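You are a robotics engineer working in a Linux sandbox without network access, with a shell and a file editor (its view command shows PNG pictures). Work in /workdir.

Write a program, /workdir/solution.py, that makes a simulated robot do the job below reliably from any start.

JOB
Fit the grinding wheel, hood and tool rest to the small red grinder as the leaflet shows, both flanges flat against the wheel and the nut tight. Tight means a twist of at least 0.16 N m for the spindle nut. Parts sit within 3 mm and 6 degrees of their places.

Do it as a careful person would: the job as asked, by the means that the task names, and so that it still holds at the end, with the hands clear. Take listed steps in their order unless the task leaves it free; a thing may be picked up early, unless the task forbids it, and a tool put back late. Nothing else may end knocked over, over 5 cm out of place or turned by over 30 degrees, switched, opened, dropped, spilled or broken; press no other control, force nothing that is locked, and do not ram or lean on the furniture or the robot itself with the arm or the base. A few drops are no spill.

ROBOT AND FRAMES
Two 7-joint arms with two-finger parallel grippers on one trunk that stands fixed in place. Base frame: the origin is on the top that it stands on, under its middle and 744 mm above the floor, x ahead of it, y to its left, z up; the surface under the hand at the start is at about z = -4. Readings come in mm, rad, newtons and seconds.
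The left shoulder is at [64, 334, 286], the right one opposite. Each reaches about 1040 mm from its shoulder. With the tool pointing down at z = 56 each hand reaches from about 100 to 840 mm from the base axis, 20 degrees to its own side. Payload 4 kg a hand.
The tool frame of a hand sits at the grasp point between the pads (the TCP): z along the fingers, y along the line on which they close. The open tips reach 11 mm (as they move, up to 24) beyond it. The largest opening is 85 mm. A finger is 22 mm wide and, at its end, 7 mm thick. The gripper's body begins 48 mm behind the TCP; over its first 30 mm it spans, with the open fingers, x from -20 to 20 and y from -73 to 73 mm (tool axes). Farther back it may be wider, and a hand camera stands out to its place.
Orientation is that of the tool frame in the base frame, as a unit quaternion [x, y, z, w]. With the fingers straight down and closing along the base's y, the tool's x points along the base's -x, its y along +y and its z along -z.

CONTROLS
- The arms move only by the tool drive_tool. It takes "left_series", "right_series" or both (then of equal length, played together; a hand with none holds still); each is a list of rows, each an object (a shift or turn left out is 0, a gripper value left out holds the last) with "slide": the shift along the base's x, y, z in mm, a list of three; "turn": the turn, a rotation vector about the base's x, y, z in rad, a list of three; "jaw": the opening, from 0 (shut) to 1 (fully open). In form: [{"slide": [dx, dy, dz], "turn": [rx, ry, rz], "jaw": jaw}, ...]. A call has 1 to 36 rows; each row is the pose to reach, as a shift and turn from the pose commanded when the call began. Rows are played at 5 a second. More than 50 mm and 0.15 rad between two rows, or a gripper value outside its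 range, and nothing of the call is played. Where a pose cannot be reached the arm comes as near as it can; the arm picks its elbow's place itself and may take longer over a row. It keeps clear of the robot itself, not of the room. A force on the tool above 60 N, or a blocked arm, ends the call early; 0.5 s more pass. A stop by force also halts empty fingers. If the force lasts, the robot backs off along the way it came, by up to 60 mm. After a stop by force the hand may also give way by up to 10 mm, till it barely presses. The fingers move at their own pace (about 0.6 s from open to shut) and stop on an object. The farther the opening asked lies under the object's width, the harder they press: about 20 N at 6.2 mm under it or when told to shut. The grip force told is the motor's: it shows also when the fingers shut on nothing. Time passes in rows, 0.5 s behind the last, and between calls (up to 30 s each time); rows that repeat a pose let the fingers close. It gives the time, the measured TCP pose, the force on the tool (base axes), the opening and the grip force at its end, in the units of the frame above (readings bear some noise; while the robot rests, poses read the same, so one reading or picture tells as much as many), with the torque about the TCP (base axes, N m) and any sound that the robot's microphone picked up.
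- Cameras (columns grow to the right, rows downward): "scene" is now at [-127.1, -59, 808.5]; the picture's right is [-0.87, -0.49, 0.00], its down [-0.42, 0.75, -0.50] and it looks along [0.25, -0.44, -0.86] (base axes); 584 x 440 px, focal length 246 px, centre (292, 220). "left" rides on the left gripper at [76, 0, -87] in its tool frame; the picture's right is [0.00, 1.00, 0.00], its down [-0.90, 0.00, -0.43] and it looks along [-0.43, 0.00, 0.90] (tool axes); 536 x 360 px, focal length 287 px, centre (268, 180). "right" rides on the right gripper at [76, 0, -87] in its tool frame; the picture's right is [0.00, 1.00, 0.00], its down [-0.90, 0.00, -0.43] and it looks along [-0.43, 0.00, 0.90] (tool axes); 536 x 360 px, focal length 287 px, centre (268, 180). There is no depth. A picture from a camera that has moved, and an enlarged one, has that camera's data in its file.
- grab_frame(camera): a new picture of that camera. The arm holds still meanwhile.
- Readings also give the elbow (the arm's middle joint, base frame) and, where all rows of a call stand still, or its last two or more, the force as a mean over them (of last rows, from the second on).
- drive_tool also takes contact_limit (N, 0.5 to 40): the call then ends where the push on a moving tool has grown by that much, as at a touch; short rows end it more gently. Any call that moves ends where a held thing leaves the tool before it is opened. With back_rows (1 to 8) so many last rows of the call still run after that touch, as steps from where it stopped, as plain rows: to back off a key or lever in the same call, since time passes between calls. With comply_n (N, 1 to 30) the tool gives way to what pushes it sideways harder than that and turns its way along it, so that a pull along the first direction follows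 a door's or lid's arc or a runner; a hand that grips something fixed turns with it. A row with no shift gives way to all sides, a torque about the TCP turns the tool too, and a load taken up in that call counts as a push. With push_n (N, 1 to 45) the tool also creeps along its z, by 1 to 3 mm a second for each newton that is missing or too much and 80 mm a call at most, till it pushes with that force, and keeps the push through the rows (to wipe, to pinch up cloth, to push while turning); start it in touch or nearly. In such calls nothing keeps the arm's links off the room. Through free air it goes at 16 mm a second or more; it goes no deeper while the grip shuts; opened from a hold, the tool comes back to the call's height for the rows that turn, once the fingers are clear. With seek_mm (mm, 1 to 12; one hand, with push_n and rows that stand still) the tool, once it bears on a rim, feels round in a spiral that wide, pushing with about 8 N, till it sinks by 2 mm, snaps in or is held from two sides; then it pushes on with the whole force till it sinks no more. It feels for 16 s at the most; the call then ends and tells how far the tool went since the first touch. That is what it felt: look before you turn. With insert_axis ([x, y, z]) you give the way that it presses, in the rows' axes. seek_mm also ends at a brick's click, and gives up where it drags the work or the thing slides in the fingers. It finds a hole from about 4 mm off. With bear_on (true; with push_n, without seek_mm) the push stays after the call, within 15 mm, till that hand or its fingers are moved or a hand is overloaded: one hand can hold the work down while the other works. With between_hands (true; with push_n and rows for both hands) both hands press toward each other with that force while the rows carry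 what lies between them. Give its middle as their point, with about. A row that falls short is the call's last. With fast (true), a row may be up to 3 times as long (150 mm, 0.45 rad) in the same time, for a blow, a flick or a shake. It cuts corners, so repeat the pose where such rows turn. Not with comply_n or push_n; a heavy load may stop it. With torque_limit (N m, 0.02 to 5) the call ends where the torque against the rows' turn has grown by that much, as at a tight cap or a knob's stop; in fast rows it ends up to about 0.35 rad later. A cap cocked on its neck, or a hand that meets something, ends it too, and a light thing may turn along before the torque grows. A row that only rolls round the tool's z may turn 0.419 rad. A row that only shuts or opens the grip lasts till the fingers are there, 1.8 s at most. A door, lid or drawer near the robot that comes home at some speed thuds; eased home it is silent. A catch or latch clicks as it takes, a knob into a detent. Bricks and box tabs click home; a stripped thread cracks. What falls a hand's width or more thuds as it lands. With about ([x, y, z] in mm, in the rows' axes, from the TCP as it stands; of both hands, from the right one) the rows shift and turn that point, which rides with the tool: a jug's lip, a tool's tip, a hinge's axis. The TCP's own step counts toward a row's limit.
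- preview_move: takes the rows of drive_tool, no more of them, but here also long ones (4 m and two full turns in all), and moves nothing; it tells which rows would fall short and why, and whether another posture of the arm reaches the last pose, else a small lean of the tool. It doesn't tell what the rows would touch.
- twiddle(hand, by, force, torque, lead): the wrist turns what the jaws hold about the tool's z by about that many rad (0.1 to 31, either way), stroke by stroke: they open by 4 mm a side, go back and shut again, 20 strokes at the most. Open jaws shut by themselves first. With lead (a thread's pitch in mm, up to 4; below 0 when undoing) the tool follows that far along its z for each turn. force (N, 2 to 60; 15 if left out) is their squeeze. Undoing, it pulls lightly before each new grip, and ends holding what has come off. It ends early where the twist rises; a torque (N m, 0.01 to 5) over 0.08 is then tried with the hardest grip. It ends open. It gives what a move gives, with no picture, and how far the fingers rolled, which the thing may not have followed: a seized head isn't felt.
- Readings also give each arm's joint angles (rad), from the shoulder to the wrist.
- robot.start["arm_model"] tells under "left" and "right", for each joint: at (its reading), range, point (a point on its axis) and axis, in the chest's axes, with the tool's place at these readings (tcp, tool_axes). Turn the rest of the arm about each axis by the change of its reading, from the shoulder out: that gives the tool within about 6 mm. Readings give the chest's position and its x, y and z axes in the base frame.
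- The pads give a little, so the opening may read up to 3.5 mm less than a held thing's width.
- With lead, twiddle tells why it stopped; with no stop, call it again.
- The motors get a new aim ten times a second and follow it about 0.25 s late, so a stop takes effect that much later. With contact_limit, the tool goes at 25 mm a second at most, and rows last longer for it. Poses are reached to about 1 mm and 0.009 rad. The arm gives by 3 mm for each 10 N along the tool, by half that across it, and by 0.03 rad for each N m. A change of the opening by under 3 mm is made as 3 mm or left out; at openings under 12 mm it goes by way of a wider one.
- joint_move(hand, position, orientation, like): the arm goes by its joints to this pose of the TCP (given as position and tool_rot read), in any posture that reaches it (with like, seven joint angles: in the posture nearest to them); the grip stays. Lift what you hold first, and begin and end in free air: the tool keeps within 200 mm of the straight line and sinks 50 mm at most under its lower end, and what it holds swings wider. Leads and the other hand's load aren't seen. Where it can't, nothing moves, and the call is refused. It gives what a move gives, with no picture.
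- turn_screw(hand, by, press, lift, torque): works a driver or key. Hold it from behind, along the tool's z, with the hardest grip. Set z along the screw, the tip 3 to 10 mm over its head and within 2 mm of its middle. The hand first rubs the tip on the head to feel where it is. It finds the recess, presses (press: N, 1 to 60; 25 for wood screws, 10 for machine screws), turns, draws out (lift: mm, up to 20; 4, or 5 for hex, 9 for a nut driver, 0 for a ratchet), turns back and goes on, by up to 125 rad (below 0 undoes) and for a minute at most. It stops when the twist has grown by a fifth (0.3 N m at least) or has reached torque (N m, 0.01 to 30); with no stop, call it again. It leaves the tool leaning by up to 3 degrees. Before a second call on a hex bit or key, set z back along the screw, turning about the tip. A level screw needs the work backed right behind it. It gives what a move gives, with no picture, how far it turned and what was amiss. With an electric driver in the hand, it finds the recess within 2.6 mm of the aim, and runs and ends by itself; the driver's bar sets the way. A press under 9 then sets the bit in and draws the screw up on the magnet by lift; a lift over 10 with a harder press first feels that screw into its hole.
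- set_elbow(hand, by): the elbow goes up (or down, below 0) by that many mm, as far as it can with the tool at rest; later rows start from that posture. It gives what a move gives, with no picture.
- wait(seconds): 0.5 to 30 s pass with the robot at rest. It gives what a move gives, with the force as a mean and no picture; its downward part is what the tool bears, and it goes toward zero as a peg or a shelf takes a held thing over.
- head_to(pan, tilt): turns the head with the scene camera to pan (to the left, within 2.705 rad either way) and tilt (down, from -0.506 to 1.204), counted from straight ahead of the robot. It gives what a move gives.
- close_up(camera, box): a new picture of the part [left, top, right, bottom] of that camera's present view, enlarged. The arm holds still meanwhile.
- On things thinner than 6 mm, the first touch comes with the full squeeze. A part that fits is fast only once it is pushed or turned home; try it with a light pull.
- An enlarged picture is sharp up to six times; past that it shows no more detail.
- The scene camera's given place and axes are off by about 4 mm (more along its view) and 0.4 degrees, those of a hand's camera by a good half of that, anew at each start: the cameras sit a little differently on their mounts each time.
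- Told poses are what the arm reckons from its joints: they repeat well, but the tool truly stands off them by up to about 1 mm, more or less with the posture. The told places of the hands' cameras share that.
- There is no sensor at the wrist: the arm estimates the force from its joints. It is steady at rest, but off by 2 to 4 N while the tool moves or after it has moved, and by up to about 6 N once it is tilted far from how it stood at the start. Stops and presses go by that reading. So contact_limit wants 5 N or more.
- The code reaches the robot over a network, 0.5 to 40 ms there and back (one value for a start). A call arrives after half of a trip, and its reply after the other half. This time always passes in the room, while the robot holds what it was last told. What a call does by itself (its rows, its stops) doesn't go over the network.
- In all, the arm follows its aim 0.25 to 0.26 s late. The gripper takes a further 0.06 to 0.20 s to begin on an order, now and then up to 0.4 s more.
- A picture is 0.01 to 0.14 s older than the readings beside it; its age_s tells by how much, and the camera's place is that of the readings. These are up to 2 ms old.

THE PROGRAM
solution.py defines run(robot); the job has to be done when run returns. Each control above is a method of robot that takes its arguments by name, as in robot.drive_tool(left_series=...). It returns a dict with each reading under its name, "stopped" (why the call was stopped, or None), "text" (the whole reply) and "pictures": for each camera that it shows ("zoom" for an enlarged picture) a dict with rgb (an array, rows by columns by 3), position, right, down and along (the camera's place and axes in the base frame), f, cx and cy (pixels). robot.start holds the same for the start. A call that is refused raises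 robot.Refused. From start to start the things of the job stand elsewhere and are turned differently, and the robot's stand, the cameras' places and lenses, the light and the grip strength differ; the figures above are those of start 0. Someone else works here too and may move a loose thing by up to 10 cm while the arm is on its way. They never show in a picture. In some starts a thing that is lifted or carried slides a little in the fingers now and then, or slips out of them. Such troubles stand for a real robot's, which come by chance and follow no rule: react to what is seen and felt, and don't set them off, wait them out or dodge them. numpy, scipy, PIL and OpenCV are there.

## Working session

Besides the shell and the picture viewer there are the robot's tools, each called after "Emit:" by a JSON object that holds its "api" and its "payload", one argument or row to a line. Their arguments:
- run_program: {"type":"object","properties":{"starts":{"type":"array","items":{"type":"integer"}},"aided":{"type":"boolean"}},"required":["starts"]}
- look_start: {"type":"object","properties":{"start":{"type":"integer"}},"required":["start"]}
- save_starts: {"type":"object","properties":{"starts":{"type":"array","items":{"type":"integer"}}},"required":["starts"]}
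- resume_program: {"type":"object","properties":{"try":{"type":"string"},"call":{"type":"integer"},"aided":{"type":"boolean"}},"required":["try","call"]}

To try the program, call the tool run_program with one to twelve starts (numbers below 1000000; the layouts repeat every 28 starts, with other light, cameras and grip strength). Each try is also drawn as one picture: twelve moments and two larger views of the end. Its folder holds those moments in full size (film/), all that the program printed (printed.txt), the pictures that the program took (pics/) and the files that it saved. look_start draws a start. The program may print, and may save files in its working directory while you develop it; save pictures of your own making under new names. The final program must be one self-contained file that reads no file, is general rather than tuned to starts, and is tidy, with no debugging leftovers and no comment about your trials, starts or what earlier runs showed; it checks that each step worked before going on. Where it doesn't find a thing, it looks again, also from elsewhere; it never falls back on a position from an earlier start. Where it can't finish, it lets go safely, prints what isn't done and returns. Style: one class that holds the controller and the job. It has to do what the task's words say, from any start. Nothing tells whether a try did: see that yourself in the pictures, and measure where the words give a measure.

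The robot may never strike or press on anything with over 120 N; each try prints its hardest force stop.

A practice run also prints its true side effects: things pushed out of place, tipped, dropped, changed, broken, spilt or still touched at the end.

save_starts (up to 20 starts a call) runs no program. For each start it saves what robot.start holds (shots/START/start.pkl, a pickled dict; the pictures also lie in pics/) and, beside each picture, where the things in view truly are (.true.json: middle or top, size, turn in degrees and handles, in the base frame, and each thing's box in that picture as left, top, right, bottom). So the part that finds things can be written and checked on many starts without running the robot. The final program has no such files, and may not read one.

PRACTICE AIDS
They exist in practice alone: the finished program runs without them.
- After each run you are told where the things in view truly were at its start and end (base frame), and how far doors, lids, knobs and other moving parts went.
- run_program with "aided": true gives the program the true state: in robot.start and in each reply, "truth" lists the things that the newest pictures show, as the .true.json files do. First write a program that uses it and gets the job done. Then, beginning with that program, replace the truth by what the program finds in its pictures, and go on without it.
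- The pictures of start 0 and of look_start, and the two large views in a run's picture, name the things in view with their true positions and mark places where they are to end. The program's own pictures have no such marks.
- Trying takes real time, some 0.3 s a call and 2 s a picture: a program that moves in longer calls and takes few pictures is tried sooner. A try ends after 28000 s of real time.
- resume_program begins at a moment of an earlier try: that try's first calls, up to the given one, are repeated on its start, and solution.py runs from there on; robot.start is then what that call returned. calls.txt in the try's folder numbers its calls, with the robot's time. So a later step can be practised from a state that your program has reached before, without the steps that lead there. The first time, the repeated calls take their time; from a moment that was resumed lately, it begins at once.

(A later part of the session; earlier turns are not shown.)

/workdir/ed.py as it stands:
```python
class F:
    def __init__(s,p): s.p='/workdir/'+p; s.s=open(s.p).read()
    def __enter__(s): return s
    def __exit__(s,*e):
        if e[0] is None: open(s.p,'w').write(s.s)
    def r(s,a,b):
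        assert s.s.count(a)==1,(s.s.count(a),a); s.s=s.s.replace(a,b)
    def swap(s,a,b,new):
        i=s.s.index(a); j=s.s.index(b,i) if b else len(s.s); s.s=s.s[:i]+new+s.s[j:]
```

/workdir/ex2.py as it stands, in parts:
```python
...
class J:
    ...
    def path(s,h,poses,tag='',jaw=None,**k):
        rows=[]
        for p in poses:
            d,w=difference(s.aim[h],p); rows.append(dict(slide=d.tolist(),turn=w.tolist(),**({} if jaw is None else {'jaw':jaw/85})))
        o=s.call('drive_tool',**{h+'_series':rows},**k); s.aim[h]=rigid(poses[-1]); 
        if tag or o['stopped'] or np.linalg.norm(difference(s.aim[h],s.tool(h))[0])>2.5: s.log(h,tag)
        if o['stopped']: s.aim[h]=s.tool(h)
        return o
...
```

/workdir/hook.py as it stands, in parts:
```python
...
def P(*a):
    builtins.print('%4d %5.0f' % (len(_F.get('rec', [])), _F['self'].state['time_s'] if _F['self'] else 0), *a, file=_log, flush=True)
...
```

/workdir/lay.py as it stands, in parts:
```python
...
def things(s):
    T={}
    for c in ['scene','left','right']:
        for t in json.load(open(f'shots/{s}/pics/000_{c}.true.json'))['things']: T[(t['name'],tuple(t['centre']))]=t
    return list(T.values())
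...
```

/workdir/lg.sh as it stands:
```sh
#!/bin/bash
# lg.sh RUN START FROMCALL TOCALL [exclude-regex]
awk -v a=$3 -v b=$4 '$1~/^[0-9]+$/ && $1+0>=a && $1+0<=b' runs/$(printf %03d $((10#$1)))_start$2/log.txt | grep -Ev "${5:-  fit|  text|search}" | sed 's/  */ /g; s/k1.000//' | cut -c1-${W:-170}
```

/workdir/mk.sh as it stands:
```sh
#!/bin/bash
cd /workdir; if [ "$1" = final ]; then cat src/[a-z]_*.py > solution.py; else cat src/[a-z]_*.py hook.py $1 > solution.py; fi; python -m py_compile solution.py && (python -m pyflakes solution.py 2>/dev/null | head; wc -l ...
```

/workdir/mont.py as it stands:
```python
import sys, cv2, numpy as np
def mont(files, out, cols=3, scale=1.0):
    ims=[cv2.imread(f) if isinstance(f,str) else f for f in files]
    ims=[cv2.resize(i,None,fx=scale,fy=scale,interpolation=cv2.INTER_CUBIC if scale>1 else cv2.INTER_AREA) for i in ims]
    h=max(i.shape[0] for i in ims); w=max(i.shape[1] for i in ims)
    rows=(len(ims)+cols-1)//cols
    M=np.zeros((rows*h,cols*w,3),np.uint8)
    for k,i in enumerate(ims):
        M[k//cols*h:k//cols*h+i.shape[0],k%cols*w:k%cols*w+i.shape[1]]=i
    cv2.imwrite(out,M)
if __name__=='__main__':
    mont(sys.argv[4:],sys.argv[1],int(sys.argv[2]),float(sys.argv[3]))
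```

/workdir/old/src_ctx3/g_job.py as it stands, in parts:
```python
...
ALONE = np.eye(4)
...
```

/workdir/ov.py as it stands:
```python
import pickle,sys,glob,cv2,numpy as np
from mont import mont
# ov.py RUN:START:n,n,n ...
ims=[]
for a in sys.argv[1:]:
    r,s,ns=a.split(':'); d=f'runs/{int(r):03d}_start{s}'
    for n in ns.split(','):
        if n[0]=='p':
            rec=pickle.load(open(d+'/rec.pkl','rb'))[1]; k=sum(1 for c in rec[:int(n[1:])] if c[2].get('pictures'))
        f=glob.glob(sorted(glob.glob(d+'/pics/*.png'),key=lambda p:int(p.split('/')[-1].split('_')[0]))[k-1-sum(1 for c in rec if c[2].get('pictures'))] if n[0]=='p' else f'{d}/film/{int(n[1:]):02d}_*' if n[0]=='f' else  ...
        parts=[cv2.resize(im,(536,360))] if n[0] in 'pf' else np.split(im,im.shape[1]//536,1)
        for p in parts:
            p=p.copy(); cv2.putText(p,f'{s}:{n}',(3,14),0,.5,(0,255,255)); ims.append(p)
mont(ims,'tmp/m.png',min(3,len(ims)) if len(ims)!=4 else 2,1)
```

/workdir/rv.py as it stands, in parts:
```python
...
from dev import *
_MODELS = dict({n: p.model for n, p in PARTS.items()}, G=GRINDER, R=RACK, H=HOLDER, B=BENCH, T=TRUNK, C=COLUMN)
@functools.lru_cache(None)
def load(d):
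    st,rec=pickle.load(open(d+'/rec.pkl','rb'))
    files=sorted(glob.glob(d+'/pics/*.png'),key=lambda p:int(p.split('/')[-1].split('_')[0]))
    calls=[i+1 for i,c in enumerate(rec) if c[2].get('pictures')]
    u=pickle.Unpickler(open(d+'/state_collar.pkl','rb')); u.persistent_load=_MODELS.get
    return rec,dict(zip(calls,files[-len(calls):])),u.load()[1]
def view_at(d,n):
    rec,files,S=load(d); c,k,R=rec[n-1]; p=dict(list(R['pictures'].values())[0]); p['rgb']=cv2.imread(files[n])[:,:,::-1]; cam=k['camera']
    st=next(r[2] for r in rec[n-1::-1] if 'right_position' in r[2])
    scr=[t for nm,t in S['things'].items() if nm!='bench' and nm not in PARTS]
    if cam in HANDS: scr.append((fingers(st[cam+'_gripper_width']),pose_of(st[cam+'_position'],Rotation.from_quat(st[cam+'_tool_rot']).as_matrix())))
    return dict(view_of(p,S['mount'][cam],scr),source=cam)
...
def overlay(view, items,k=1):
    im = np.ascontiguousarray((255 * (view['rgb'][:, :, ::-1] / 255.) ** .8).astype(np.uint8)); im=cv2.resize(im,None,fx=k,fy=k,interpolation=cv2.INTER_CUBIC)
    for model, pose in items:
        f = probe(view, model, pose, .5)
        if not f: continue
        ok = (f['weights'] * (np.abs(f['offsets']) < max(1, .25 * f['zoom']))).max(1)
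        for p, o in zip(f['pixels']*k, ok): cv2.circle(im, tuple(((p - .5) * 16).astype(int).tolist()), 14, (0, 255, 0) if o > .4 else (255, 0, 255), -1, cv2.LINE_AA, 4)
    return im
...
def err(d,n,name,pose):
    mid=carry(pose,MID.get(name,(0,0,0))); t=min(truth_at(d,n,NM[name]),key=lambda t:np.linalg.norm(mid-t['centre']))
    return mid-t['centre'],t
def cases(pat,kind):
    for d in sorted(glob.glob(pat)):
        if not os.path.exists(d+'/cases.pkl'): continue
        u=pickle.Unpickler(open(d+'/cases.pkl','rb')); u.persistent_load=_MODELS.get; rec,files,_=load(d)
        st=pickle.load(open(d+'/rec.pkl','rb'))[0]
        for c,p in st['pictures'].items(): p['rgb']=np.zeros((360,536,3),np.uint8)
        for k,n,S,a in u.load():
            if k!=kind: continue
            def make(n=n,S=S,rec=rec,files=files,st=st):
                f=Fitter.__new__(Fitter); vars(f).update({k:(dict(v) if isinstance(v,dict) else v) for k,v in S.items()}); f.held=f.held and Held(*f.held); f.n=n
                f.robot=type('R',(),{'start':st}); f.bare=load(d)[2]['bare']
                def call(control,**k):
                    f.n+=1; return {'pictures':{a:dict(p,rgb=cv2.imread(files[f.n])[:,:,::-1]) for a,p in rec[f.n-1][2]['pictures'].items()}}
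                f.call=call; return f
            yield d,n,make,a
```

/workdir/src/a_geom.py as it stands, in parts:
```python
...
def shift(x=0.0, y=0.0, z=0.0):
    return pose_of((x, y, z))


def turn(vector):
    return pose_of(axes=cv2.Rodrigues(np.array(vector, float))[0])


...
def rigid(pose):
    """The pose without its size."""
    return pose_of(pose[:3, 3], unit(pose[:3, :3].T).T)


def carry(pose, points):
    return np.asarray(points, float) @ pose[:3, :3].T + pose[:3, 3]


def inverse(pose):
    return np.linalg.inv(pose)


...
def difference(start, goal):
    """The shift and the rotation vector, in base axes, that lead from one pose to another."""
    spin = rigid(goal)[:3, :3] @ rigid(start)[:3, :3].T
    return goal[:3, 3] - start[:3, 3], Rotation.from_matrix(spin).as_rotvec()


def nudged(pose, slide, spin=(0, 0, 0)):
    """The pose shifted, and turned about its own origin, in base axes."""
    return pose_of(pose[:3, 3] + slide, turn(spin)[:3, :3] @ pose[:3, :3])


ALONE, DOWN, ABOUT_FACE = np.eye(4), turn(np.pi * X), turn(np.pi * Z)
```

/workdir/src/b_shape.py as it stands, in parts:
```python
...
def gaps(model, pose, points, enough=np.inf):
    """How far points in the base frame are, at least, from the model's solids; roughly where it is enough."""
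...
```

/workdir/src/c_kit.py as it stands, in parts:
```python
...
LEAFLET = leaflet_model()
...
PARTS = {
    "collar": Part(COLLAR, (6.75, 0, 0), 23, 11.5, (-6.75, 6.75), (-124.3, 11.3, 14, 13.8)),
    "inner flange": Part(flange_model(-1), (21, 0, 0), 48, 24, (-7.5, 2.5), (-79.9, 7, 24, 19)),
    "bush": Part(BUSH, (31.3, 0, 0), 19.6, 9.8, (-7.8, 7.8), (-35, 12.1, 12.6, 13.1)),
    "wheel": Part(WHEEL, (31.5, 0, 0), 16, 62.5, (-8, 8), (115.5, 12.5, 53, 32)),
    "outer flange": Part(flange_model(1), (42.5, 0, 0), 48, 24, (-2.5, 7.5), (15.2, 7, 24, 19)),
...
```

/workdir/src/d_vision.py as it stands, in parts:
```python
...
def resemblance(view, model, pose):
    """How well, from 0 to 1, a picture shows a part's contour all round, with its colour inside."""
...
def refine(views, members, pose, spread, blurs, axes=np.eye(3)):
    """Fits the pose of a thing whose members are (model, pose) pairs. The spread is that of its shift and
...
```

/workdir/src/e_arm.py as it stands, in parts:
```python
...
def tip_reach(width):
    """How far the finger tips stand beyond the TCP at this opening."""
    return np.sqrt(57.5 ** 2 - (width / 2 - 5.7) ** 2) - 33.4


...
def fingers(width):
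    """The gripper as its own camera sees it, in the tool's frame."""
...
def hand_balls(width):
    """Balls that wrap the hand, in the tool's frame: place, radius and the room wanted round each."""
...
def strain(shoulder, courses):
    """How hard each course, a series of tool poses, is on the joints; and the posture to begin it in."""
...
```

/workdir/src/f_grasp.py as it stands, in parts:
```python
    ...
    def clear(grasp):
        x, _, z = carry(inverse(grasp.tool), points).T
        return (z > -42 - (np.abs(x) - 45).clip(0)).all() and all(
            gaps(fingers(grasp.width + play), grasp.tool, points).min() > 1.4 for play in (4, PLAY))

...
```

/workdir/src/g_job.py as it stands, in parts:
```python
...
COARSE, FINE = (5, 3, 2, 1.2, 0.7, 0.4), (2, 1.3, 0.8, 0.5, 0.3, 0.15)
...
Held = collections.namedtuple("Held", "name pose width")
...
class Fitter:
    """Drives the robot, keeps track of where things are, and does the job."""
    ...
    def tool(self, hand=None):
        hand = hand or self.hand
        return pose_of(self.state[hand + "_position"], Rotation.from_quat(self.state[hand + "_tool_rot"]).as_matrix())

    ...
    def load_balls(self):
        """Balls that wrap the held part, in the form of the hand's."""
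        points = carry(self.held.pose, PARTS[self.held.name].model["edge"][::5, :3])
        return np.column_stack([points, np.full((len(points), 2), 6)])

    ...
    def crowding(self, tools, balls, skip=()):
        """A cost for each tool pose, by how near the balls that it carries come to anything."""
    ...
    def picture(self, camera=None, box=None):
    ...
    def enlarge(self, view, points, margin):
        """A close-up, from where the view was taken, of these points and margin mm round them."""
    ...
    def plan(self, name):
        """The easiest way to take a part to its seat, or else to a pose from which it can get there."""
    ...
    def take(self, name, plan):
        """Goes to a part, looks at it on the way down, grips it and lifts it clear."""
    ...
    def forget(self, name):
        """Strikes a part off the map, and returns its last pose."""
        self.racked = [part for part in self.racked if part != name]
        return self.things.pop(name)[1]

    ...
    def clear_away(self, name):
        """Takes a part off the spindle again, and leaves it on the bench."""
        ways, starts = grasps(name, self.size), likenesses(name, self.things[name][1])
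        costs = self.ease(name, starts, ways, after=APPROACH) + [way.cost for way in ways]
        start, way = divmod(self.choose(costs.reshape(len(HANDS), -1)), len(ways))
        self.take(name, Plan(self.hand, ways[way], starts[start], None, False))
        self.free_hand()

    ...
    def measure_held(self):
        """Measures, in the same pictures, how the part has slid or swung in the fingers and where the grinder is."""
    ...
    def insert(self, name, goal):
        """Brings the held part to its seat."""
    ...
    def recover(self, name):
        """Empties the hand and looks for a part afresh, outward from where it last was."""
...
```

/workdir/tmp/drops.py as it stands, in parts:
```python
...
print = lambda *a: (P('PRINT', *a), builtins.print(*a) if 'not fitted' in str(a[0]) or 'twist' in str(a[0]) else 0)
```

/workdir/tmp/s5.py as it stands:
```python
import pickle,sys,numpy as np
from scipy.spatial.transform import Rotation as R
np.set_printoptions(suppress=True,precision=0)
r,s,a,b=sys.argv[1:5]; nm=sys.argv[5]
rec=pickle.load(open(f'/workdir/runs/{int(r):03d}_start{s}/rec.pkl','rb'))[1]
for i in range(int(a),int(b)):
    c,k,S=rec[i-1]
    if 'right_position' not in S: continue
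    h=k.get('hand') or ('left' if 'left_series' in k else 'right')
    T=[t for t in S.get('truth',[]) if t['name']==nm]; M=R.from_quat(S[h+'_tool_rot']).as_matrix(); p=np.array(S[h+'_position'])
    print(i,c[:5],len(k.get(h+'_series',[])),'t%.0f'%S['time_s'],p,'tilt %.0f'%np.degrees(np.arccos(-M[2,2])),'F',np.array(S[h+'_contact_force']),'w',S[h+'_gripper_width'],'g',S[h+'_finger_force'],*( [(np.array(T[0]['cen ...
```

```bash
cd /workdir && cat > tmp/t3.py <<'EOF'
import sys; sys.path.insert(0,'/workdir')
import rv; from rv import *
rv._MODELS['L']=LEAFLET
d,n,make,a=[c for c in cases('runs/060_start138','plan') if c[1]==942][0]
self=make(); rec=load(d)[0]
pose=self.things['tool rest'][1]
self.state=rec[951][2]; self.held=Held('tool rest',inverse(self.tool())@pose,45.5); self.forget('tool rest')
self.state=rec[954][2]; T=self.tool()
rows=rec[955][1]['right_series']; P=np.array([nudged(T,np.array(r['slide']),np.array(r['turn'])) for r in rows])
B=hand_balls(45.5); L=self.load_balls()
for i,p in enumerate(P):
    pts=carry(p,B[:,:3]); pl=carry(p,L[:,:3])
    g={k:(gaps(*t,pts,np.inf)-B[:,3]) for k,t in self.things.items()}; k=min(g,key=lambda k:g[k].min())
    g2={k:(gaps(*t,pl,np.inf)) for k,t in self.things.items()}; k2=min(g2,key=lambda k:g2[k].min())
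    print(i+1,p[:3,3].round(),k,g[k].min().round(),B[g[k].argmin(),:3].round(),k2,g2[k2].min().round(),self.crowding(p[None],B+(0,0,0,6,15)).round(1),self.crowding(shift(z=-12)@p[None],L).round(1),strain(self.shoulder['right'],p[None,None])[0].round(1))
print(rec[955][2]['right_joint angles'],rec[955][2]['right_elbow'],rec[955][2]['text'][-300:])
EOF
python tmp/t3.py
```

```text
1 [ 99. 212. 137.] left 6.0 [  0.  51. -75.] grinder 31.0 [1.] [0.] [0.]
2 [112. 208. 135.] left 10.0 [  0.  51. -75.] grinder 22.0 [0.7] [0.] [0.]
3 [124. 204. 134.] grinder 16.0 [-10.  24.  14.] grinder 16.0 [0.4] [0.] [0.]
4 [137. 199. 132.] grinder 13.0 [-10.  24.  21.] grinder 12.0 [0.3] [0.] [0.]
5 [149. 194. 131.] grinder 9.0 [-10.  24.  21.] grinder 10.0 [0.7] [0.2] [0.]
6 [161. 189. 130.] grinder 6.0 [-10.  24.  21.] grinder 8.0 [11.] [0.5] [0.]
7 [172. 184. 128.] wheel -2.0 [  0. -32.  -6.] grinder 6.0 [11.8] [1.] [0.]
8 [184. 179. 128.] hood -10.0 [  0. -38. -28.] grinder 5.0 [12.5] [11.3] [0.]
9 [195. 173. 127.] hood -14.0 [  0. -38. -28.] inner flange 1.0 [12.9] [12.5] [0.]
10 [205. 167. 126.] wheel -11.0 [  0. -32.  -6.] wheel -5.0 [12.7] [14.6] [0.]
11 [216. 161. 126.] wheel -8.0 [-10. -29.   2.] wheel -8.0 [12.7] [15.5] [0.]
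12 [226. 155. 125.] wheel -8.0 [-10. -24.  14.] wheel -7.0 [12.6] [15.5] [0.]
13 [236. 149. 125.] wheel -6.0 [-10. -24.  21.] wheel -7.0 [12.4] [15.5] [0.]
14 [246. 142. 125.] hood -3.0 [ 14.  32. -28.] wheel -7.0 [12.] [15.4] [0.]
15 [256. 136. 125.] hood -7.0 [  0.  38. -28.] wheel -8.0 [12.2] [15.5] [0.]
16 [265. 129. 125.] hood -14.0 [  0.  38. -28.] wheel -7.0 [12.9] [15.5] [0.]
17 [274. 122. 126.] wheel -11.0 [  0.  38. -28.] wheel -7.0 [12.7] [15.3] [0.]
18 [283. 115. 126.] wheel -13.0 [ 0. 32. -6.] wheel -7.0 [12.9] [15.4] [0.]
19 [292. 107. 127.] hood -15.0 [  0.  38. -28.] hood -1.0 [13.] [13.4] [0.]
20 [300. 100. 128.] hood -10.0 [  0.  38. -28.] hood -1.0 [12.5] [12.8] [0.]
21 [308.  92. 128.] hood -5.0 [  0.  38. -28.] hood 5.0 [12.1] [11.6] [0.]
22 [316.  85. 130.] hood 1.0 [  0.  38. -28.] hood 12.0 [11.5] [0.] [0.]
23 [324.  77. 131.] hood 9.0 [  0.  38. -28.] hood 20.0 [0.7] [0.] [0.1]
24 [331.  69. 132.] hood 17.0 [  0.  38. -28.] hood 26.0 [0.3] [0.] [0.1]
25 [338.  61. 134.] hood 24.0 [  0.  51. -75.] hood 33.0 [0.1] [0.] [0.1]
26 [345.  53. 135.] hood 32.0 [  0.  51. -75.] hood 39.0 [0.] [0.] [0.2]
27 [352.  45. 137.] hood 41.0 [  0.  51. -75.] hood 46.0 [0.] [0.] [0.2]
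28 [358.  36. 139.] hood 46.0 [-18.  62. -50.] hood 53.0 [0.] [0.] [0.2]
[1.347, 0.559, -0.248, 1.784, 0.726, 0.7, 1.552] [113.9, -114.7, 644.0]  285.8]
chest axes: [[1.0, 0.0, 0.0], [0.0, 1.0, 0.0], [0.0, 0.0, 1.0]]
head pan, tilt: [0.264, 0.75]
stops so far: 1, the hardest at 72 N
stopped in row 14 (right hand): the force on the tool passed its limit at 72 N (the readings are from after the stop); the commanded pose is now the measured one
```

```bash
cd /workdir && cat > tmp/t4.py <<'EOF'
import sys; sys.path.insert(0,'/workdir')
import pickle,glob,numpy as np
rec=pickle.load(open('runs/060_start138/rec.pkl','rb'))[1]
for i in (953,954): print(rec[i][0],list(rec[i][1].values())[0][-1],rec[i][2]['stopped'],repr(rec[i][2]['text'][-200:]),rec[i][2]['right_joint angles'],rec[i][2]['left_position'],rec[i][2]['left_elbow'])
n=0
for d in sorted(glob.glob('runs/0[3-6]*/rec.pkl')):
    rec=pickle.load(open(d,'rb'))[1] or []
    for i,(c,k,R) in enumerate(rec):
        if c=='set_elbow' and i>1 and rec[i-1][0]=='drive_tool':
            h=k['hand']; n+=1
            p=next((r[2] for r in rec[i-2::-1] if h+'_position' in r[2]),None)
            if p is None: continue
            e=np.array(rec[i-1][2][h+'_position'])-p[h+'_position']-rec[i-1][1][h+'_series'][-1]['slide']
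            if np.linalg.norm(e)>4:
                nx=rec[i+1]; e2=np.array(nx[2][h+'_position'])-R[h+'_position']-nx[1][h+'_series'][-1]['slide'] if nx[0]=='drive_tool' else 0
                print(d[5:-8],i,e.round(),np.round(R[h+'_position']),h,np.round(e2))
print(n)
EOF
python tmp/t4.py
```

```text
drive_tool {'slide': [-0.0, 0.0, 186.8], 'turn': [0.0, 0.0, 0.0]} None ".0 rad)\nright joints allow a turn about the tool's z of: [0.0, -2.094]\nchest position: [-0.0, -0.0, 285.8]\nchest axes: [[1.0, 0.0, 0.0], [0.0, 1.0, 0.0], [0.0, 0.0, 1.0]]\nhead pan, tilt: [0.264, 0.75]" [1.585, 0.74, -0.337, 1.506, 0.806, 1.1, 1.112] [371.9, 510.1, 850.2] [57.1, 335.1, 706.9]
set_elbow t None '03.9]\nright hand out of reach, approached as far as the arm can: row 1\nchest position: [-0.0, -0.0, 285.8]\nchest axes: [[1.0, 0.0, 0.0], [0.0, 1.0, 0.0], [0.0, 0.0, 1.0]]\nhead pan, tilt: [0.264, 0.75]' [1.689, 0.717, -0.155, 1.511, 0.686, 1.033, 1.194] [372.0, 510.1, 850.1] [57.1, 335.1, 706.9]
058_start74 384 [  0.  -0. -10.] [   6. -148.   67.] left [-127.  -41.    2.]
058_start74 388 [ -0.   0. -10.] [  18. -149.   67.] left [-123.  -41.    1.]
058_start74 392 [ -0.   0. -10.] [  18. -149.   67.] left [-123.  -41.    1.]
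058_start74 396 [  -0.    0. -142.] [  18. -149.   67.] left [-18. -19.  24.]
060_start138 954 [  -0.    0. -108.] [ 86. 215. 139.] right [-179.  146.    5.]
060_start138 1036 [  0.  -1. -34.] [148.  45. 212.] right [-0. -0. -0.]
1963
```

```bash
cd /workdir && cat > tmp/face.py <<'EOF'

_fp2 = Fitter.fit_part
def _fp3(self, name):
    global grasps
    if name in ('collar', 'bush', 'nut') and name in self.racked:
        g = grasps
        try:
            self.take(name, self.plan(name)); self.recover(name)
            grasps = lambda n, s: [w for w in g(n, s) if w.cost == 4]
            P('STAGED', name, len(grasps(name, self.size))); self.clear_away(name); P('STAGED done')
        except Trouble as t: P('STAGED trouble', t); grasps = g; self.recover(name)
        grasps = g
    return _fp2(self, name)
Fitter.fit_part = _fp3
print = lambda *a: (P('PRINT', *a), builtins.print(*a) if 'not fitted' in str(a[0]) or 'twist' in str(a[0]) else 0)
EOF
./mk.sh tmp/face.py
```

```text
1935 solution.py
```

Emit:
{"api": "run_program", "payload": {
  "starts": [74,136],
  "aided": true
}}

```text
start 74: the program ran to its end; ended at 1253 s after 840 calls; force stops 0; side effects: none; picture: runs/061_start74/film.png
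truly, at the start (base frame, mm): spacer collar middle [209.0, 54.0, 18.0], turned 3.0 degrees; wheel flange middle [211.0, 13.0, 30.0], turned -177.0 degrees; grinding wheel middle [222.0, -178.0, 67.0], turned 3.0 degrees; wheel flange middle [217.0, -84.0, 30.0], turned 3.0 degrees; tool rest middle [328.0, 469.0, 26.0], turned -129.0 degrees; wheel hood middle [132.0, 542.0, 67.0], turned -104.0 degrees; spindle nut middle [219.0, -125.0, 23.0], turned 3.0 degrees; leaflet middle [493.0, 175.0, 131.0], turned -97.0 degrees; burnt clutch shoe middle [367.0, 656.0, 8.0], turned -87.0 degrees; burnt clutch shoe middle [373.0, 730.0, 14.0], turned -4.0 degrees; wheel rack middle [216.0, -67.0, 13.0], turned -87.0 degrees; relined clutch shoe middle [223.0, 664.0, 7.0], turned -98.0 degrees; peg holder middle [177.0, 476.0, 14.0], turned -104.0 degrees
truly, at the end (base frame, mm): spacer collar middle [230.0, 150.0, 94.0], turned 175.0 degrees; grinding wheel middle [228.0, 126.0, 93.0], turned -5.0 degrees; wheel flange middle [227.0, 113.0, 94.0], turned -5.0 degrees; tool rest middle [149.0, 131.0, 70.0], turned -94.0 degrees; wheel hood middle [248.0, 125.0, 101.0], turned -94.0 degrees; spindle nut middle [226.0, 102.0, 95.0], turned -4.0 degrees; leaflet middle [493.0, 175.0, 131.0], turned -97.0 degrees; wheel rack middle [216.0, -67.0, 13.0], turned -87.0 degrees

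start 136: the program ran to its end; ended at 1288 s after 1019 calls; force stops 0; side effects: wf hood is still touched; picture: runs/061_start136/film.png
truly, at the start (base frame, mm): spacer collar middle [142.0, -730.0, 19.0], turned -4.0 degrees; wheel flange middle [139.0, -771.0, 31.0], turned 176.0 degrees; grinding wheel middle [124.0, -963.0, 68.0], turned -4.0 degrees; wheel flange middle [131.0, -868.0, 31.0], turned -4.0 degrees; tool rest middle [199.0, -263.0, 37.0], turned -128.0 degrees; wheel hood middle [137.0, -158.0, 68.0], turned -74.0 degrees; spindle nut middle [128.0, -909.0, 24.0], turned -4.0 degrees; leaflet middle [418.0, -634.0, 142.0], turned -99.0 degrees; burnt clutch shoe middle [307.0, -67.0, 8.0], turned -86.0 degrees; burnt clutch shoe middle [311.0, 8.0, 8.0], turned -93.0 degrees; leaflet middle [521.0, 234.0, 142.0], turned -93.0 degrees; relined clutch shoe middle [315.0, 82.0, 8.0], turned -106.0 degrees; knurled nut middle [328.0, 153.0, 5.0], turned -93.0 degrees
truly, at the end (base frame, mm): grinding wheel middle [176.0, -599.0, 94.0], turned -3.0 degrees; tool rest middle [199.0, -263.0, 37.0], turned -128.0 degrees; wheel hood middle [-3.0, -464.0, 155.0], turned 2.0 degrees; wheel rack middle [133.0, -851.0, 14.0], turned -94.0 degrees; peg holder middle [209.0, -192.0, 15.0], turned -74.0 degrees; leaflet middle [418.0, -634.0, 142.0], turned -99.0 degrees
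the hood cannot be fitted; not fitted: hood, tool rest
```

```bash
cd /workdir && grep -E 'STAGED|PRINT' runs/061_start74/log.txt | cut -c1-150; echo; grep -E 'STAGED|PRINT|PLAN hood|note hood|held hood' runs/061_start136/log.txt | sed 's/  */ /g; s/k1.000//; s/k0.9..//' | cut -c1-175 | head -50
```

```text
 131   192 STAGED collar 2
 150   224 STAGED done
 231   329 STAGED bush 2
 250   363 STAGED done
 363   510 STAGED nut 2
 382   541 STAGED done
 387   548 PRINT the nut is not where it should be
 673   920 PRINT the hood has slipped
 724  1029 PRINT the hood has slipped
 764  1120 PRINT the hood is not where it should be

 86 105 note hood [ 115. -165.2 59.9] y-73.7 t2.2  ERR [-0.8 -0.9 2.1] true [137.0, -158.0, 68.0] yaw -74.0 tilt 3
 143 199 STAGED collar 2
 162 223 STAGED done
 167 229 PRINT the collar is not where it should be
 266 357 STAGED bush 2
 285 382 STAGED done
 399 534 STAGED nut 2
 419 568 STAGED done
 668 960 PLAN hood right final w12 c0.9 tips [ 0. 84.2 1.3] z [ 0. -0.3 -1. ] x [ 0. 1. -0.3] tilts 13 15
 686 988 held hood [-73.8 0.3 70.7] ERR [ 1.7 0.6 -21. ] true [197.0, -600.0, 150.0] yaw -93.0 tilt 1 G [ 175.7 -567.9 95.2] y-92.8 t0.0 
 693 1017 PRINT the hood is the wrong way round in the fingers
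 699 1047 PRINT joint_move was refused: it found no way there; nothing moved
 702 1050 PRINT joint_move was refused: it found no way there; nothing moved
 706 1053 PRINT joint_move was refused: it found no way there; nothing moved
 706 1053 PRINT the hood cannot be put down
 710 1057 PRINT joint_move was refused: it found no way there; nothing moved
 713 1062 PRINT joint_move was refused: it found no way there; nothing moved
 716 1065 PRINT joint_move was refused: it found no way there; nothing moved
 716 1065 PRINT the hood cannot be put down
 720 1069 PRINT joint_move was refused: it found no way there; nothing moved
 723 1072 PRINT joint_move was refused: it found no way there; nothing moved
 727 1076 PRINT joint_move was refused: it found no way there; nothing moved
 727 1076 PRINT the hood cannot be put down
 731 1081 PRINT joint_move was refused: it found no way there; nothing moved
 734 1085 PRINT joint_move was refused: it found no way there; nothing moved
 737 1087 PRINT joint_move was refused: it found no way there; nothing moved
 737 1087 PRINT the hood cannot be put down
 741 1092 PRINT joint_move was refused: it found no way there; nothing moved
 745 1095 PRINT joint_move was refused: it found no way there; nothing moved
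 749 1099 PRINT joint_move was refused: it found no way there; nothing moved
 749 1099 PRINT the hood cannot be put down
 752 1103 PRINT joint_move was refused: it found no way there; nothing moved
 755 1105 PRINT joint_move was refused: it found no way there; nothing moved
 758 1108 PRINT joint_move was refused: it found no way there; nothing moved
 758 1108 PRINT the hood cannot be put down
 761 1110 PRINT joint_move was refused: it found no way there; nothing moved
 764 1113 PRINT joint_move was refused: it found no way there; nothing moved
 767 1116 PRINT joint_move was refused: it found no way there; nothing moved
 767 1116 PRINT the hood cannot be put down
 771 1119 PRINT joint_move was refused: it found no way there; nothing moved
 775 1122 PRINT joint_move was refused: it found no way there; nothing moved
 779 1126 PRINT joint_move was refused: it found no way there; nothing moved
 779 1126 PRINT the hood cannot be put down
 782 1129 PRINT joint_move was refused: it found no way there; nothing moved
 785 1132 PRINT joint_move was refused: it found no way there; nothing moved
 789 1135 PRINT joint_move was refused: it found no way there; nothing moved
 789 1135 PRINT the hood cannot be put down
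 793 1139 PRINT joint_move was refused: it found no way there; nothing moved
 797 1144 PRINT joint_move was refused: it found no way there; nothing moved
 801 1147 PRINT joint_move was refused: it found no way there; nothing moved
```

```bash
cd /workdir && W=190 ./lg.sh 61 136 668 700 search; python tmp/s5.py 61 136 676 706 'wheel hood'; grep -E 'measure_held_hood' runs/061_start136/log.txt | awk '{print $4}' | tr '\n' ','
```

```text
 668 960 fit 129 sight_nut share 0.58 138 [ 175.3 -622.3 95.3] y-93.0 t0.2 k0.966 f1067 score 0.58
 668 960 sight nut [ 175.3 -622.3 95.3] y-93.0 t0.2 k0.966 ERR [0.3 0.7 0.3] true [175.0, -623.0, 95.0] yaw 177.0 tilt 90
 668 960 OFF nut 0.3 0.006 [ 0.2 -0.1 0.2]
 668 960 note nut [ 175.5 -622.1 95.2] y-92.7 t0.0 k0.966 ERR [0.5 0.9 0.2] true [175.0, -623.0, 95.0] yaw 177.0 tilt 90
 668 960 PLAN hood right final w12 c0.9 tips [ 0. 84.2 1.3] z [ 0. -0.3 -1. ] x [ 0. 1. -0.3] tilts 13 15
 672 968 travel right [ 228.3 -131.2 214.7] tilt 0.22 [-0.1 0.3 1. 2. -0.1 1.1 0.7] plan [ 0.8 0.2 -0. 2. 0.1 1.1 0.4]
 673 968 fit 130 sight_hood share 0.89 180 [ 116.3 -164.4 59.9] y-73.7 t2.7 k0.966 f526 score 0.89
 673 968 sight hood [ 116.3 -164.4 59.9] y-73.7 t2.7 k0.966 ERR [ 0.5 -0.2 2.3] true [137.0, -158.0, 68.0] yaw -74.0 tilt 3
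 675 969 fit 131 sight_hood share 0.85 94 [ 117.1 -164.1 59.9] y-73.8 t2.8 k0.966 f416 score 0.85
 675 969 sight hood [ 117.1 -164.1 59.9] y-73.8 t2.8 k0.966 ERR [1.2 0.1 2.4] true [137.0, -158.0, 68.0] yaw -74.0 tilt 3
 684 988 travel right [ 266.9 -602.1 167.2] tilt 0.27 [-0.7 0.4 -0.1 1.9 -0.2 1.1 -0.6] plan [-0.8 0.4 -0. 1.9 -0.2 1.1 -0.6]
 686 988 fit 132 measure_held_hood share 0.59 66 [ 176.6 -598.3 118.8] y-92.7 t2.2 k0.966 f426 score 1.30
 686 988 held hood [-73.8 0.3 70.7] ERR [ 1.7 0.6 -21. ] true [197.0, -600.0, 150.0] yaw -93.0 tilt 1 G [ 175.7 -567.9 95.2] y-92.8 t0.0 k0.966
 688 994 text drive_tool ["stopped in row 14 (right hand): the force on the tool changed by as much as was asked; the commanded pose now lies on the row's line, as far along as the tool got"
 690 1014 text drive_tool ['the right tool went since the first touch: [0.4, 2.9, -24.5]', 'stopped in row 5 (right hand): it sank and bears again, or is held from two sides; the commanded p
 690 1014 push False [ -2.5 1.6 -19.9] F [ 1. 0.6 -0. ] ERR [ 2.3 -2. -25.6] true [199.0, -598.0, 105.0] yaw -93.0 tilt 2
 693 1017 fit 133 measure_held_hood share 0.50 67 [ 179.4 -598.9 120.4] y-92.3 t5.0 k0.966 f395 score 0.98
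 693 1017 fit 134 measure_held_hood share 0.45 18 [ 222.6 -593.7 237.9] y-93.0 t80.4 k0.966 f395 score 1.06
 693 1017 !! measure_held the hood is the wrong way round in the fingers 
 693 1017 PRINT the hood is the wrong way round in the fingers
 699 1047 !! call joint_move was refused: it found no way there; nothing moved 
 699 1047 PRINT joint_move was refused: it found no way there; nothing moved
676 drive 1 t970 [ 212. -137.  133.] tilt 12 F [ 1. -1. -0.] w 21.1 g 0.1 [-62.  -1.  80.] 3
677 drive 2 t972 [ 202. -139.   89.] tilt 12 F [ 2.  0. -0.] w 21.1 g 0.0 [-62.  -1.  35.] 3
678 drive 1 t974 [ 203. -139.   89.] tilt 12 F [ 2. -0. -0.] w 11.7 g 39.1 [-62.  -1.  35.] 2
679 drive 4 t975 [ 201. -140.  121.] tilt 12 F [ 1. -1. -2.] w 11.7 g 39.1 [-61.  -0.  35.] 3
680 drive 3 t976 [ 200. -139.  150.] tilt 12 F [ 1. -0. -2.] w 11.7 g 39.2 [-62.  -0.  35.] 3
681 set_e 0 t978 [ 201. -140.  150.] tilt 12 F [ 1. -1. -2.] w 11.7 g 39.5 [-62.   0.  36.] 3
682 drive 36 t986 [ 325. -511.  163.] tilt 14 F [ 1. -1. -0.] w 11.7 g 38.9 [-63.   0.  36.] 2
683 drive 8 t988 [ 267. -602.  167.] tilt 16 F [ 2.  0. -1.] w 11.7 g 39.0 [-63.   1.  35.] 1
684 drive 1 t988 [ 267. -602.  167.] tilt 16 F [ 2.  0. -1.] w 11.7 g 38.6 [-62.   1.  35.] 1
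687 drive 1 t990 [ 266. -603.  166.] tilt 18 F [ 1. -1. -0.] w 11.7 g 38.6 [-63.   1.  35.] 3
688 drive 14 t994 [ 266. -602.  145.] tilt 18 F [ 1. -1. -0.] w 11.7 g 39.2 [-62.   1.  35.] 3
689 drive 3 t995 [ 267. -603.  144.] tilt 18 F [ 1.  1. 12.] w 11.7 g 38.9 [-62.   0.  35.] 4
690 drive 5 t1014 [ 268. -600.  120.] tilt 14 F [ 1. -1.  0.] w 11.7 g 38.9 [-63.   0.  30.] 2
691 drive 14 t1017 [ 268. -599.  172.] tilt 14 F [ 1. -1. -2.] w 11.7 g 38.5 [-63.   0.  31.] 3
694 drive 6 t1023 [ 268. -599.  247.] tilt 14 F [ 1. -1. -2.] w 11.7 g 39.0 [-63.   1.  30.] 3
695 set_e 0 t1024 [ 267. -599.  246.] tilt 14 F [ 1. -1. -2.] w 11.7 g 38.9 [-63.   0.  31.] 3
696 drive 36 t1031 [ 104. -536.  186.] tilt 45 F [ 3. -1. -0.] w 11.7 g 38.4 [-63.   0.  31.] 37
697 drive 36 t1039 [  35. -483.  206.] tilt 79 F [ 4. -2.  0.] w 11.7 g 38.6 [-63.  -1.  30.] 84
698 drive 33 t1046 [  -3. -515.  247.] tilt 111 F [ 5. -1.  0.] w 11.7 g 38.6 [-64.  -1.  31.] 124
699 drive 12 t1047 [  -2. -515.  215.] tilt 111 F [ 5. -2.  1.] w 11.7 g 38.9 [-63.  -1.  30.] 124
700 drive 1 t1048 [  -2. -515.  215.] tilt 111 F [ 5. -2.  1.] w 11.7 g 38.8 [-64.  -1.  31.] 124
701 set_e 0 t1049 [  -2. -515.  215.] tilt 111 F [ 5. -2.  0.] w 11.7 g 38.7 [-64.  -1.  31.] 124
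702 drive 1 t1050 [  -2. -514.  212.] tilt 111 F [ 5. -1.  0.] w 11.7 g 38.5 [-64.  -0.  31.] 124
703 drive 1 t1051 [  -2. -514.  212.] tilt 111 F [ 5. -1.  0.] w 11.7 g 39.1 [-64.  -0.  31.] 124
704 set_e 0 t1052 [  -2. -514.  212.] tilt 111 F [ 5. -1.  0.] w 11.7 g 39.0 [-64.  -0.  31.] 124
705 drive 1 t1052 [  -2. -514.  210.] tilt 111 F [ 4. -2.  1.] w 11.7 g 38.7 [-63.  -1.  30.] 124
132,133,134,
```

```bash
cd /workdir && python ov.py 61:136:132,133,134,p686
```

```text
(no output)
```

View /workdir/tmp/m.png

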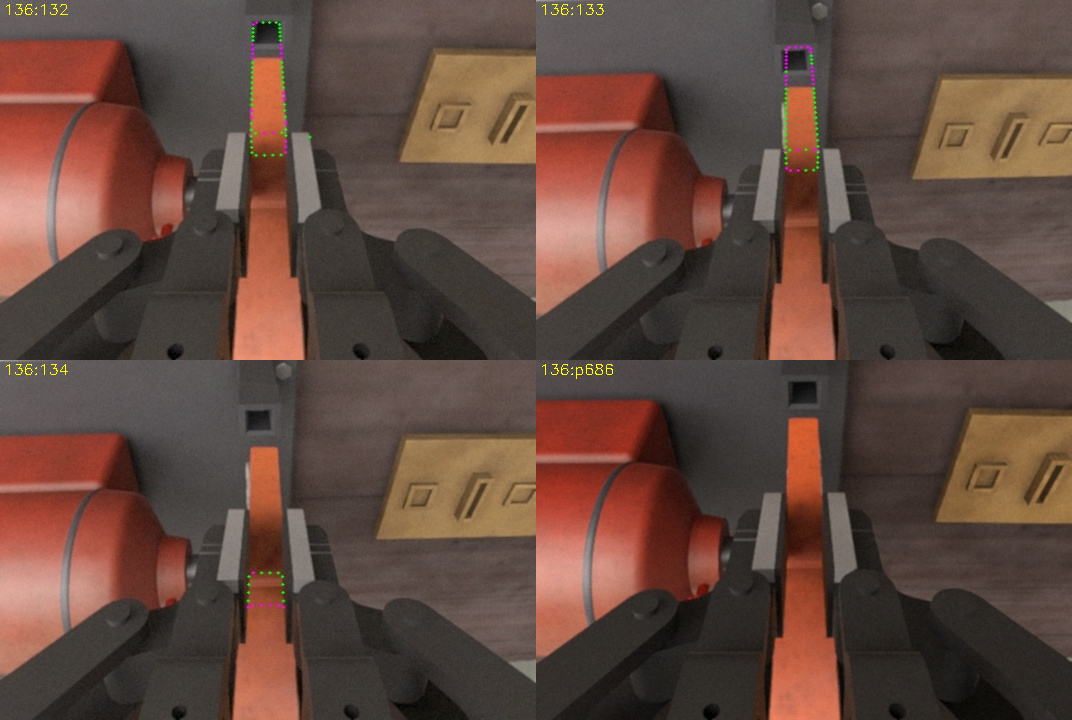

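```bash
cd /workdir && cat > tmp/t2.py <<'EOF'
import sys; sys.path.insert(0,'/workdir')
import rv; from rv import *
rv._MODELS['L']=LEAFLET
ims=[]
for d,n,make,a in [c for c in cases('runs/061_start136','measure_held') if c[1]>680]:
  self=make(); name,tool='hood',self.tool()
  if n>690: self.held=H
  H=self.held
  model, guess = PARTS[name].model, tool @ self.held.pose
  wide = self.picture()
  views = [wide, self.enlarge(wide, carry(guess, model["edge"][:, :3]), 20)]
  pads = tool @ shift(z=tip_reach(self.held.width) - 7) @ turn(np.arctan2(-tool[2, 0], -tool[2, 2]) * Y)
  print(err(d,n+2,name,guess)[0])
  for slip,swing,give in ((0,0,0),(0,0,1),(-4,0,1)):
        spread = (0.04 + abs(swing), 0.3, 0.03 + 2 * give, 0.007, 0.0005 + 0.05 * give, 0.003, 0.005)
        start, local = pads @ shift(z=slip) @ turn(swing * Y), inverse(pads) @ guess
        c, moved = refine(views[1:], [(model, local)], start, spread, FINE, pads[:3, :3]); p=rigid(moved)@local
        print(slip,give,round(c,2),round(resemblance(views[1], model, p),2),err(d,n+2,name,p)[0]); ims.append(overlay(views[1],[(model,p)],2)[:500,380:700])
mont(ims,'tmp/m.png',6,1)
EOF
python tmp/t2.py; sed -n '/^def gaps/,/^def /p' src/b_shape.py
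```

```text
[1.7  1.07 2.05]
0 0 0.53 0.56 [1.69 0.66 2.04]
0 1 0.64 0.59 [1.69 0.63 0.07]
-4 1 0.66 0.72 [1.66 0.62 5.12]
[ 1.21  0.15 -2.53]
0 0 0.61 0.66 [ 1.2  -0.19 -2.5 ]
0 1 0.67 0.64 [ 1.23 -0.19 -2.9 ]
-4 1 0.53 0.72 [ 1.4   0.19 -1.96]
def gaps(model, pose, points, enough=np.inf):
    """How far points in the base frame are, at least, from the model's solids; roughly where it is enough."""
    local, size = carry(inverse(pose), points), size_of(pose)
    apart = functools.reduce(np.maximum, np.moveaxis(np.abs(local - model["middle"]) - model["half"], -1, 0))
    near = apart * size < enough
    local = local[near].T
    apart[near] = np.maximum(apart[near], np.min([(planes[:, :3] @ local - planes[:, 3:]).max(0)
                                                  for planes in model["solid"]], 0))
    return apart * size


def hidden(model, points, eye):
```

View /workdir/tmp/m.png

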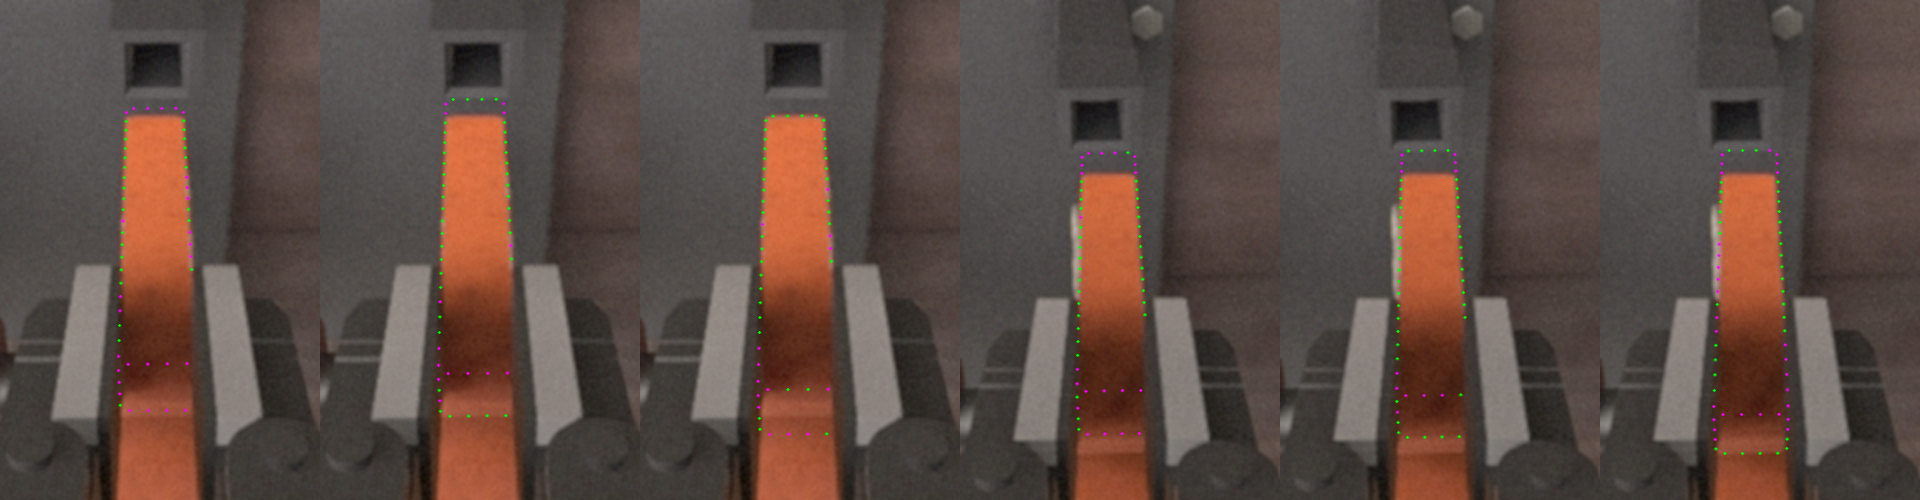

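```bash
cd /workdir && grep -n "HUES\|COATS" src/*.py | head; sed -n 1,77p src/d_vision.py
```

```text
src/b_shape.py:9:HUES = {"red": (0.65, 0.06), "green": (-0.1, 0.8), "grey": (0.03, 0), "yellow": (0.55, 0.28), "pale": (0.05, 0)}
src/b_shape.py:10:COATS = [*TINTS, "printed"]
src/b_shape.py:29:    return [("paint", np.array(list(itertools.product(*coordinates, [COATS.index(coat)])), float))]
src/d_vision.py:140:    hues, own = tones @ [(1, -1), (0, 2), (-1, -1)], np.array(HUES[COATS[int(model["paint"][0, 3])]])
# ---------------------------------------------------------------- pictures

def view_of(picture, mount=np.eye(4), screens=()):
    """A picture with its camera's pose. Screens are (model, pose) pairs that hide things in it."""
    axes = np.column_stack([picture["right"], picture["down"], picture["along"]])
    camera = pose_of(picture["position"], Rotation.from_matrix(axes).as_matrix())
    rgb = np.asarray(picture["rgb"], np.float32)
    return {"camera": camera @ mount, "f": picture["f"], "centre": np.array([picture["cx"], picture["cy"]]),
            "rgb": rgb, "tone": np.log(cv2.GaussianBlur(rgb, (0, 0), 0.6) + 0.5 * rgb.mean() + 1),
            "screens": list(screens)}


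def to_pixels(view, local):
    return view["centre"] + view["f"] * local[..., :2] / np.maximum(local[..., 2:], 1.0)


def project(view, points):
    return to_pixels(view, carry(inverse(view["camera"]), points))


def on_level(view, pixels, z):
    """Where the rays through pixels meet the level plane at z."""
    flat = (np.asarray(pixels, float) - view["centre"]) / view["f"]
    rays = np.concatenate([flat, np.ones_like(flat[..., :1])], -1) @ view["camera"][:3, :3].T
    eye = view["camera"][:3, 3]
    return eye + rays * (z - eye[2]) / np.minimum(rays[..., 2:], -1e-3)


def in_sight(view, points, skip=None):
    pixels = project(view, points)
    seen = ((pixels > 2) & (pixels < np.array(view["rgb"].shape[1::-1]) - 2)).all(-1)
    for model, pose in view["screens"]:
        if model is not skip:
            back = inverse(pose)
            seen[seen] = ~hidden(model, carry(back, points[seen]), carry(back, view["camera"][:3, 3]))
    return seen


def seen_edges(view, model, pose):
    points, tangents = outline(model, carry(inverse(pose), view["camera"][:3, 3]))
    seen = in_sight(view, carry(pose, points), skip=model)
    return points[seen], tangents[seen]


def sample(image, pixels):
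    """Bilinear samples at a two-dimensional array of pixel places."""
    grid = np.asarray(pixels, np.float32) - 0.5
    return cv2.remap(image, grid[..., 0], grid[..., 1], cv2.INTER_LINEAR, borderMode=cv2.BORDER_REPLICATE)


def probe(view, model, pose, reach):
    """The picture's edges that lie within reach of each seen edge point, across it."""
    points, tangents = seen_edges(view, model, pose)
    if len(points) < 3:
        return None
    local = inverse(view["camera"]) @ pose
    pixels = to_pixels(view, carry(local, points))
    along = unit(to_pixels(view, carry(local, points + 0.1 * tangents)) - pixels)
    normals = np.stack([-along[:, 1], along[:, 0]], 1)
    zoom = view["f"] / np.median(carry(local, points)[:, 2])
    half = int(np.clip(reach * zoom, 2, 60)) + 3
    steps = np.arange(-half, half + 1.0)
    across = pixels[:, None] + steps[:, None] * normals[:, None]
    strips = [np.mean([sample(view["tone"], across + (k + j) * along[:, None]) for j in (-0.5, 0.5)], 0)
              for k in (-2, 0, 2)]
    slopes = np.array([strip[:, 2:] - strip[:, :-2] for strip in strips])
    mean = slopes.mean(0)
    strength = np.sqrt(np.maximum((mean ** 2).sum(-1) - 1.5 * slopes.var(0).sum(-1), 0))
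    before, middle, after = strength[:, :-2], strength[:, 1:-1], strength[:, 2:]
    peak = (middle > before) & (middle >= after)
    offsets = steps[2:-2] + peak * 0.5 * (before - after) / np.minimum(before - 2 * middle + after, -1e-9)
    halo = cv2.dilate(middle.astype(np.float32), np.ones((1, 7), np.uint8))
    weights = peak * middle ** 2 / (middle ** 2 + 0.07 ** 2) * (middle > 0.3 * halo)
    return {"points": points, "pixels": pixels, "normals": normals,
            "offsets": offsets, "weights": weights, "zoom": zoom}
```

```bash
cd /workdir && python - <<'EOF'
from ed import F
with F('src/g_job.py') as f:
    f.r('''            placed, doubt = rigid(moved) @ local, 0.15 + 0.003 * slip + 0.1 * (abs(swing) + (flip is ABOUT_FACE))
''','''            placed, doubt = rigid(moved) @ local, 0.15 + 0.003 * abs(slip) + 0.1 * (abs(swing) + (flip is ABOUT_FACE))
            doubt += not in_grip(model, inverse(tool) @ placed, self.held.width)
''')
    f.r('for slip in range(0, 28, 4) for swing','for slip in range(-8, 28, 4) for swing')
with F('src/f_grasp.py') as f:
    f.r('''def likenesses(name, pose):''','''def in_grip(model, pose, width):
    """Whether a part at this pose in the tool's frame reaches the pads, and stays out of the rest of the gripper."""
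    points = carry(pose, model["edge"][:, :3])
    x, y, z = points.T
    at_pads = (np.abs(x) < 13) & (np.abs(np.abs(y) - width / 2) < 2.5) & (z < tip_reach(width) + 1)
    return at_pads.any() and gaps(fingers(width), ALONE, points).min() > -4


def likenesses(name, pose):''')
EOF
sed -i "s/T=TRUNK, C=COLUMN)/T=TRUNK, C=COLUMN, L=LEAFLET)/; s/if not os.path.exists(d+'\/cases.pkl'): continue/if not (os.path.exists(d+'\/cases.pkl') and os.path.exists(d+'\/state_collar.pkl')): continue/" rv.py
cat > tmp/t.py <<'EOF'
import sys; sys.path.insert(0,'/workdir')
import rv; from rv import *
import dev
_b=dev.best_of; B=[]
def bo(r): r=_b(r); B.append(float(round(r[0],2))); return r
dev.best_of=bo
ims=[]; E={}; N=0
for d,n,make,a in cases(sys.argv[1],'measure_held'):
    f=make(); name=f.held.name
    if len(sys.argv)>2 and name[:3] not in sys.argv[2]: continue
    if not load(d)[0][n-1][2].get('truth'): continue
    B.clear(); f.remeasure_grinder=lambda v:0; g=f.tool()@f.held.pose; ok=in_grip(PARTS[name].model,f.held.pose,f.held.width)
    try: f.measure_held(); t=''
    except Trouble as e: t=str(e)[-25:]
    p=f.tool()@f.held.pose; e=err(d,n,name,p)[0]-(np.array([0,0,2.5]) if name=='hood' else 0); E.setdefault(name,[]).append(np.linalg.norm(e))
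    if np.linalg.norm(e)>3.5 or not ok or t:
        print(d[5:],n,name,ok,B,difference(g,p)[1]@f.tool()[:3,:3],err(d,n,name,g)[0].round(),e.round(),t,flush=True)
        ims.append(overlay(view_at(d,n+2),[(PARTS[name].model,p)]))
print({k[:6]:(len(v),round(float(np.median(v)),1),round(float(np.percentile(v,90)),1)) for k,v in E.items()})
if ims: mont(ims[:9],'tmp/m.png',3,1)
EOF
export OMP_NUM_THREADS=1 OPENBLAS_NUM_THREADS=1; (python tmp/t.py 'runs/04*' > tmp/o1.txt 2>&1 &) ; time python tmp/t.py 'runs/0[56]*'; sleep 60; cat tmp/o1.txt
```

```text
Traceback (most recent call last):
  File "/workdir/tmp/t.py", line 12, in <module>
    B.clear(); f.remeasure_grinder=lambda v:0; g=f.tool()@f.held.pose; ok=in_grip(PARTS[name].model,f.held.pose,f.held.width)
                                                                          ~~~~~~~^^^^^^^^^^^^^^^^^^^^^^^^^^^^^^^^^^^^^^^^^^^^
  File "/workdir/src/f_grasp.py", line 85, in in_grip
    return at_pads.any() and gaps(fingers(width), ALONE, points).min() > -4
                                  ~~~~~~~^^^^^^^
TypeError: unhashable type: 'numpy.ndarray'Traceback (most recent call last):
  File "/workdir/tmp/t.py", line 12, in <module>
    B.clear(); f.remeasure_grinder=lambda v:0; g=f.tool()@f.held.pose; ok=in_grip(PARTS[name].model,f.held.pose,f.held.width)
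                                                                          ~~~~~~~^^^^^^^^^^^^^^^^^^^^^^^^^^^^^^^^^^^^^^^^^^^^
  File "/workdir/src/f_grasp.py", line 85, in in_grip
    return at_pads.any() and gaps(fingers(width), ALONE, points).min() > -4
                                  ~~~~~~~^^^^^^^
TypeError: unhashable type: 'numpy.ndarray'

real	0m0.681s
user	0m0.485s
sys	0m0.059s
```

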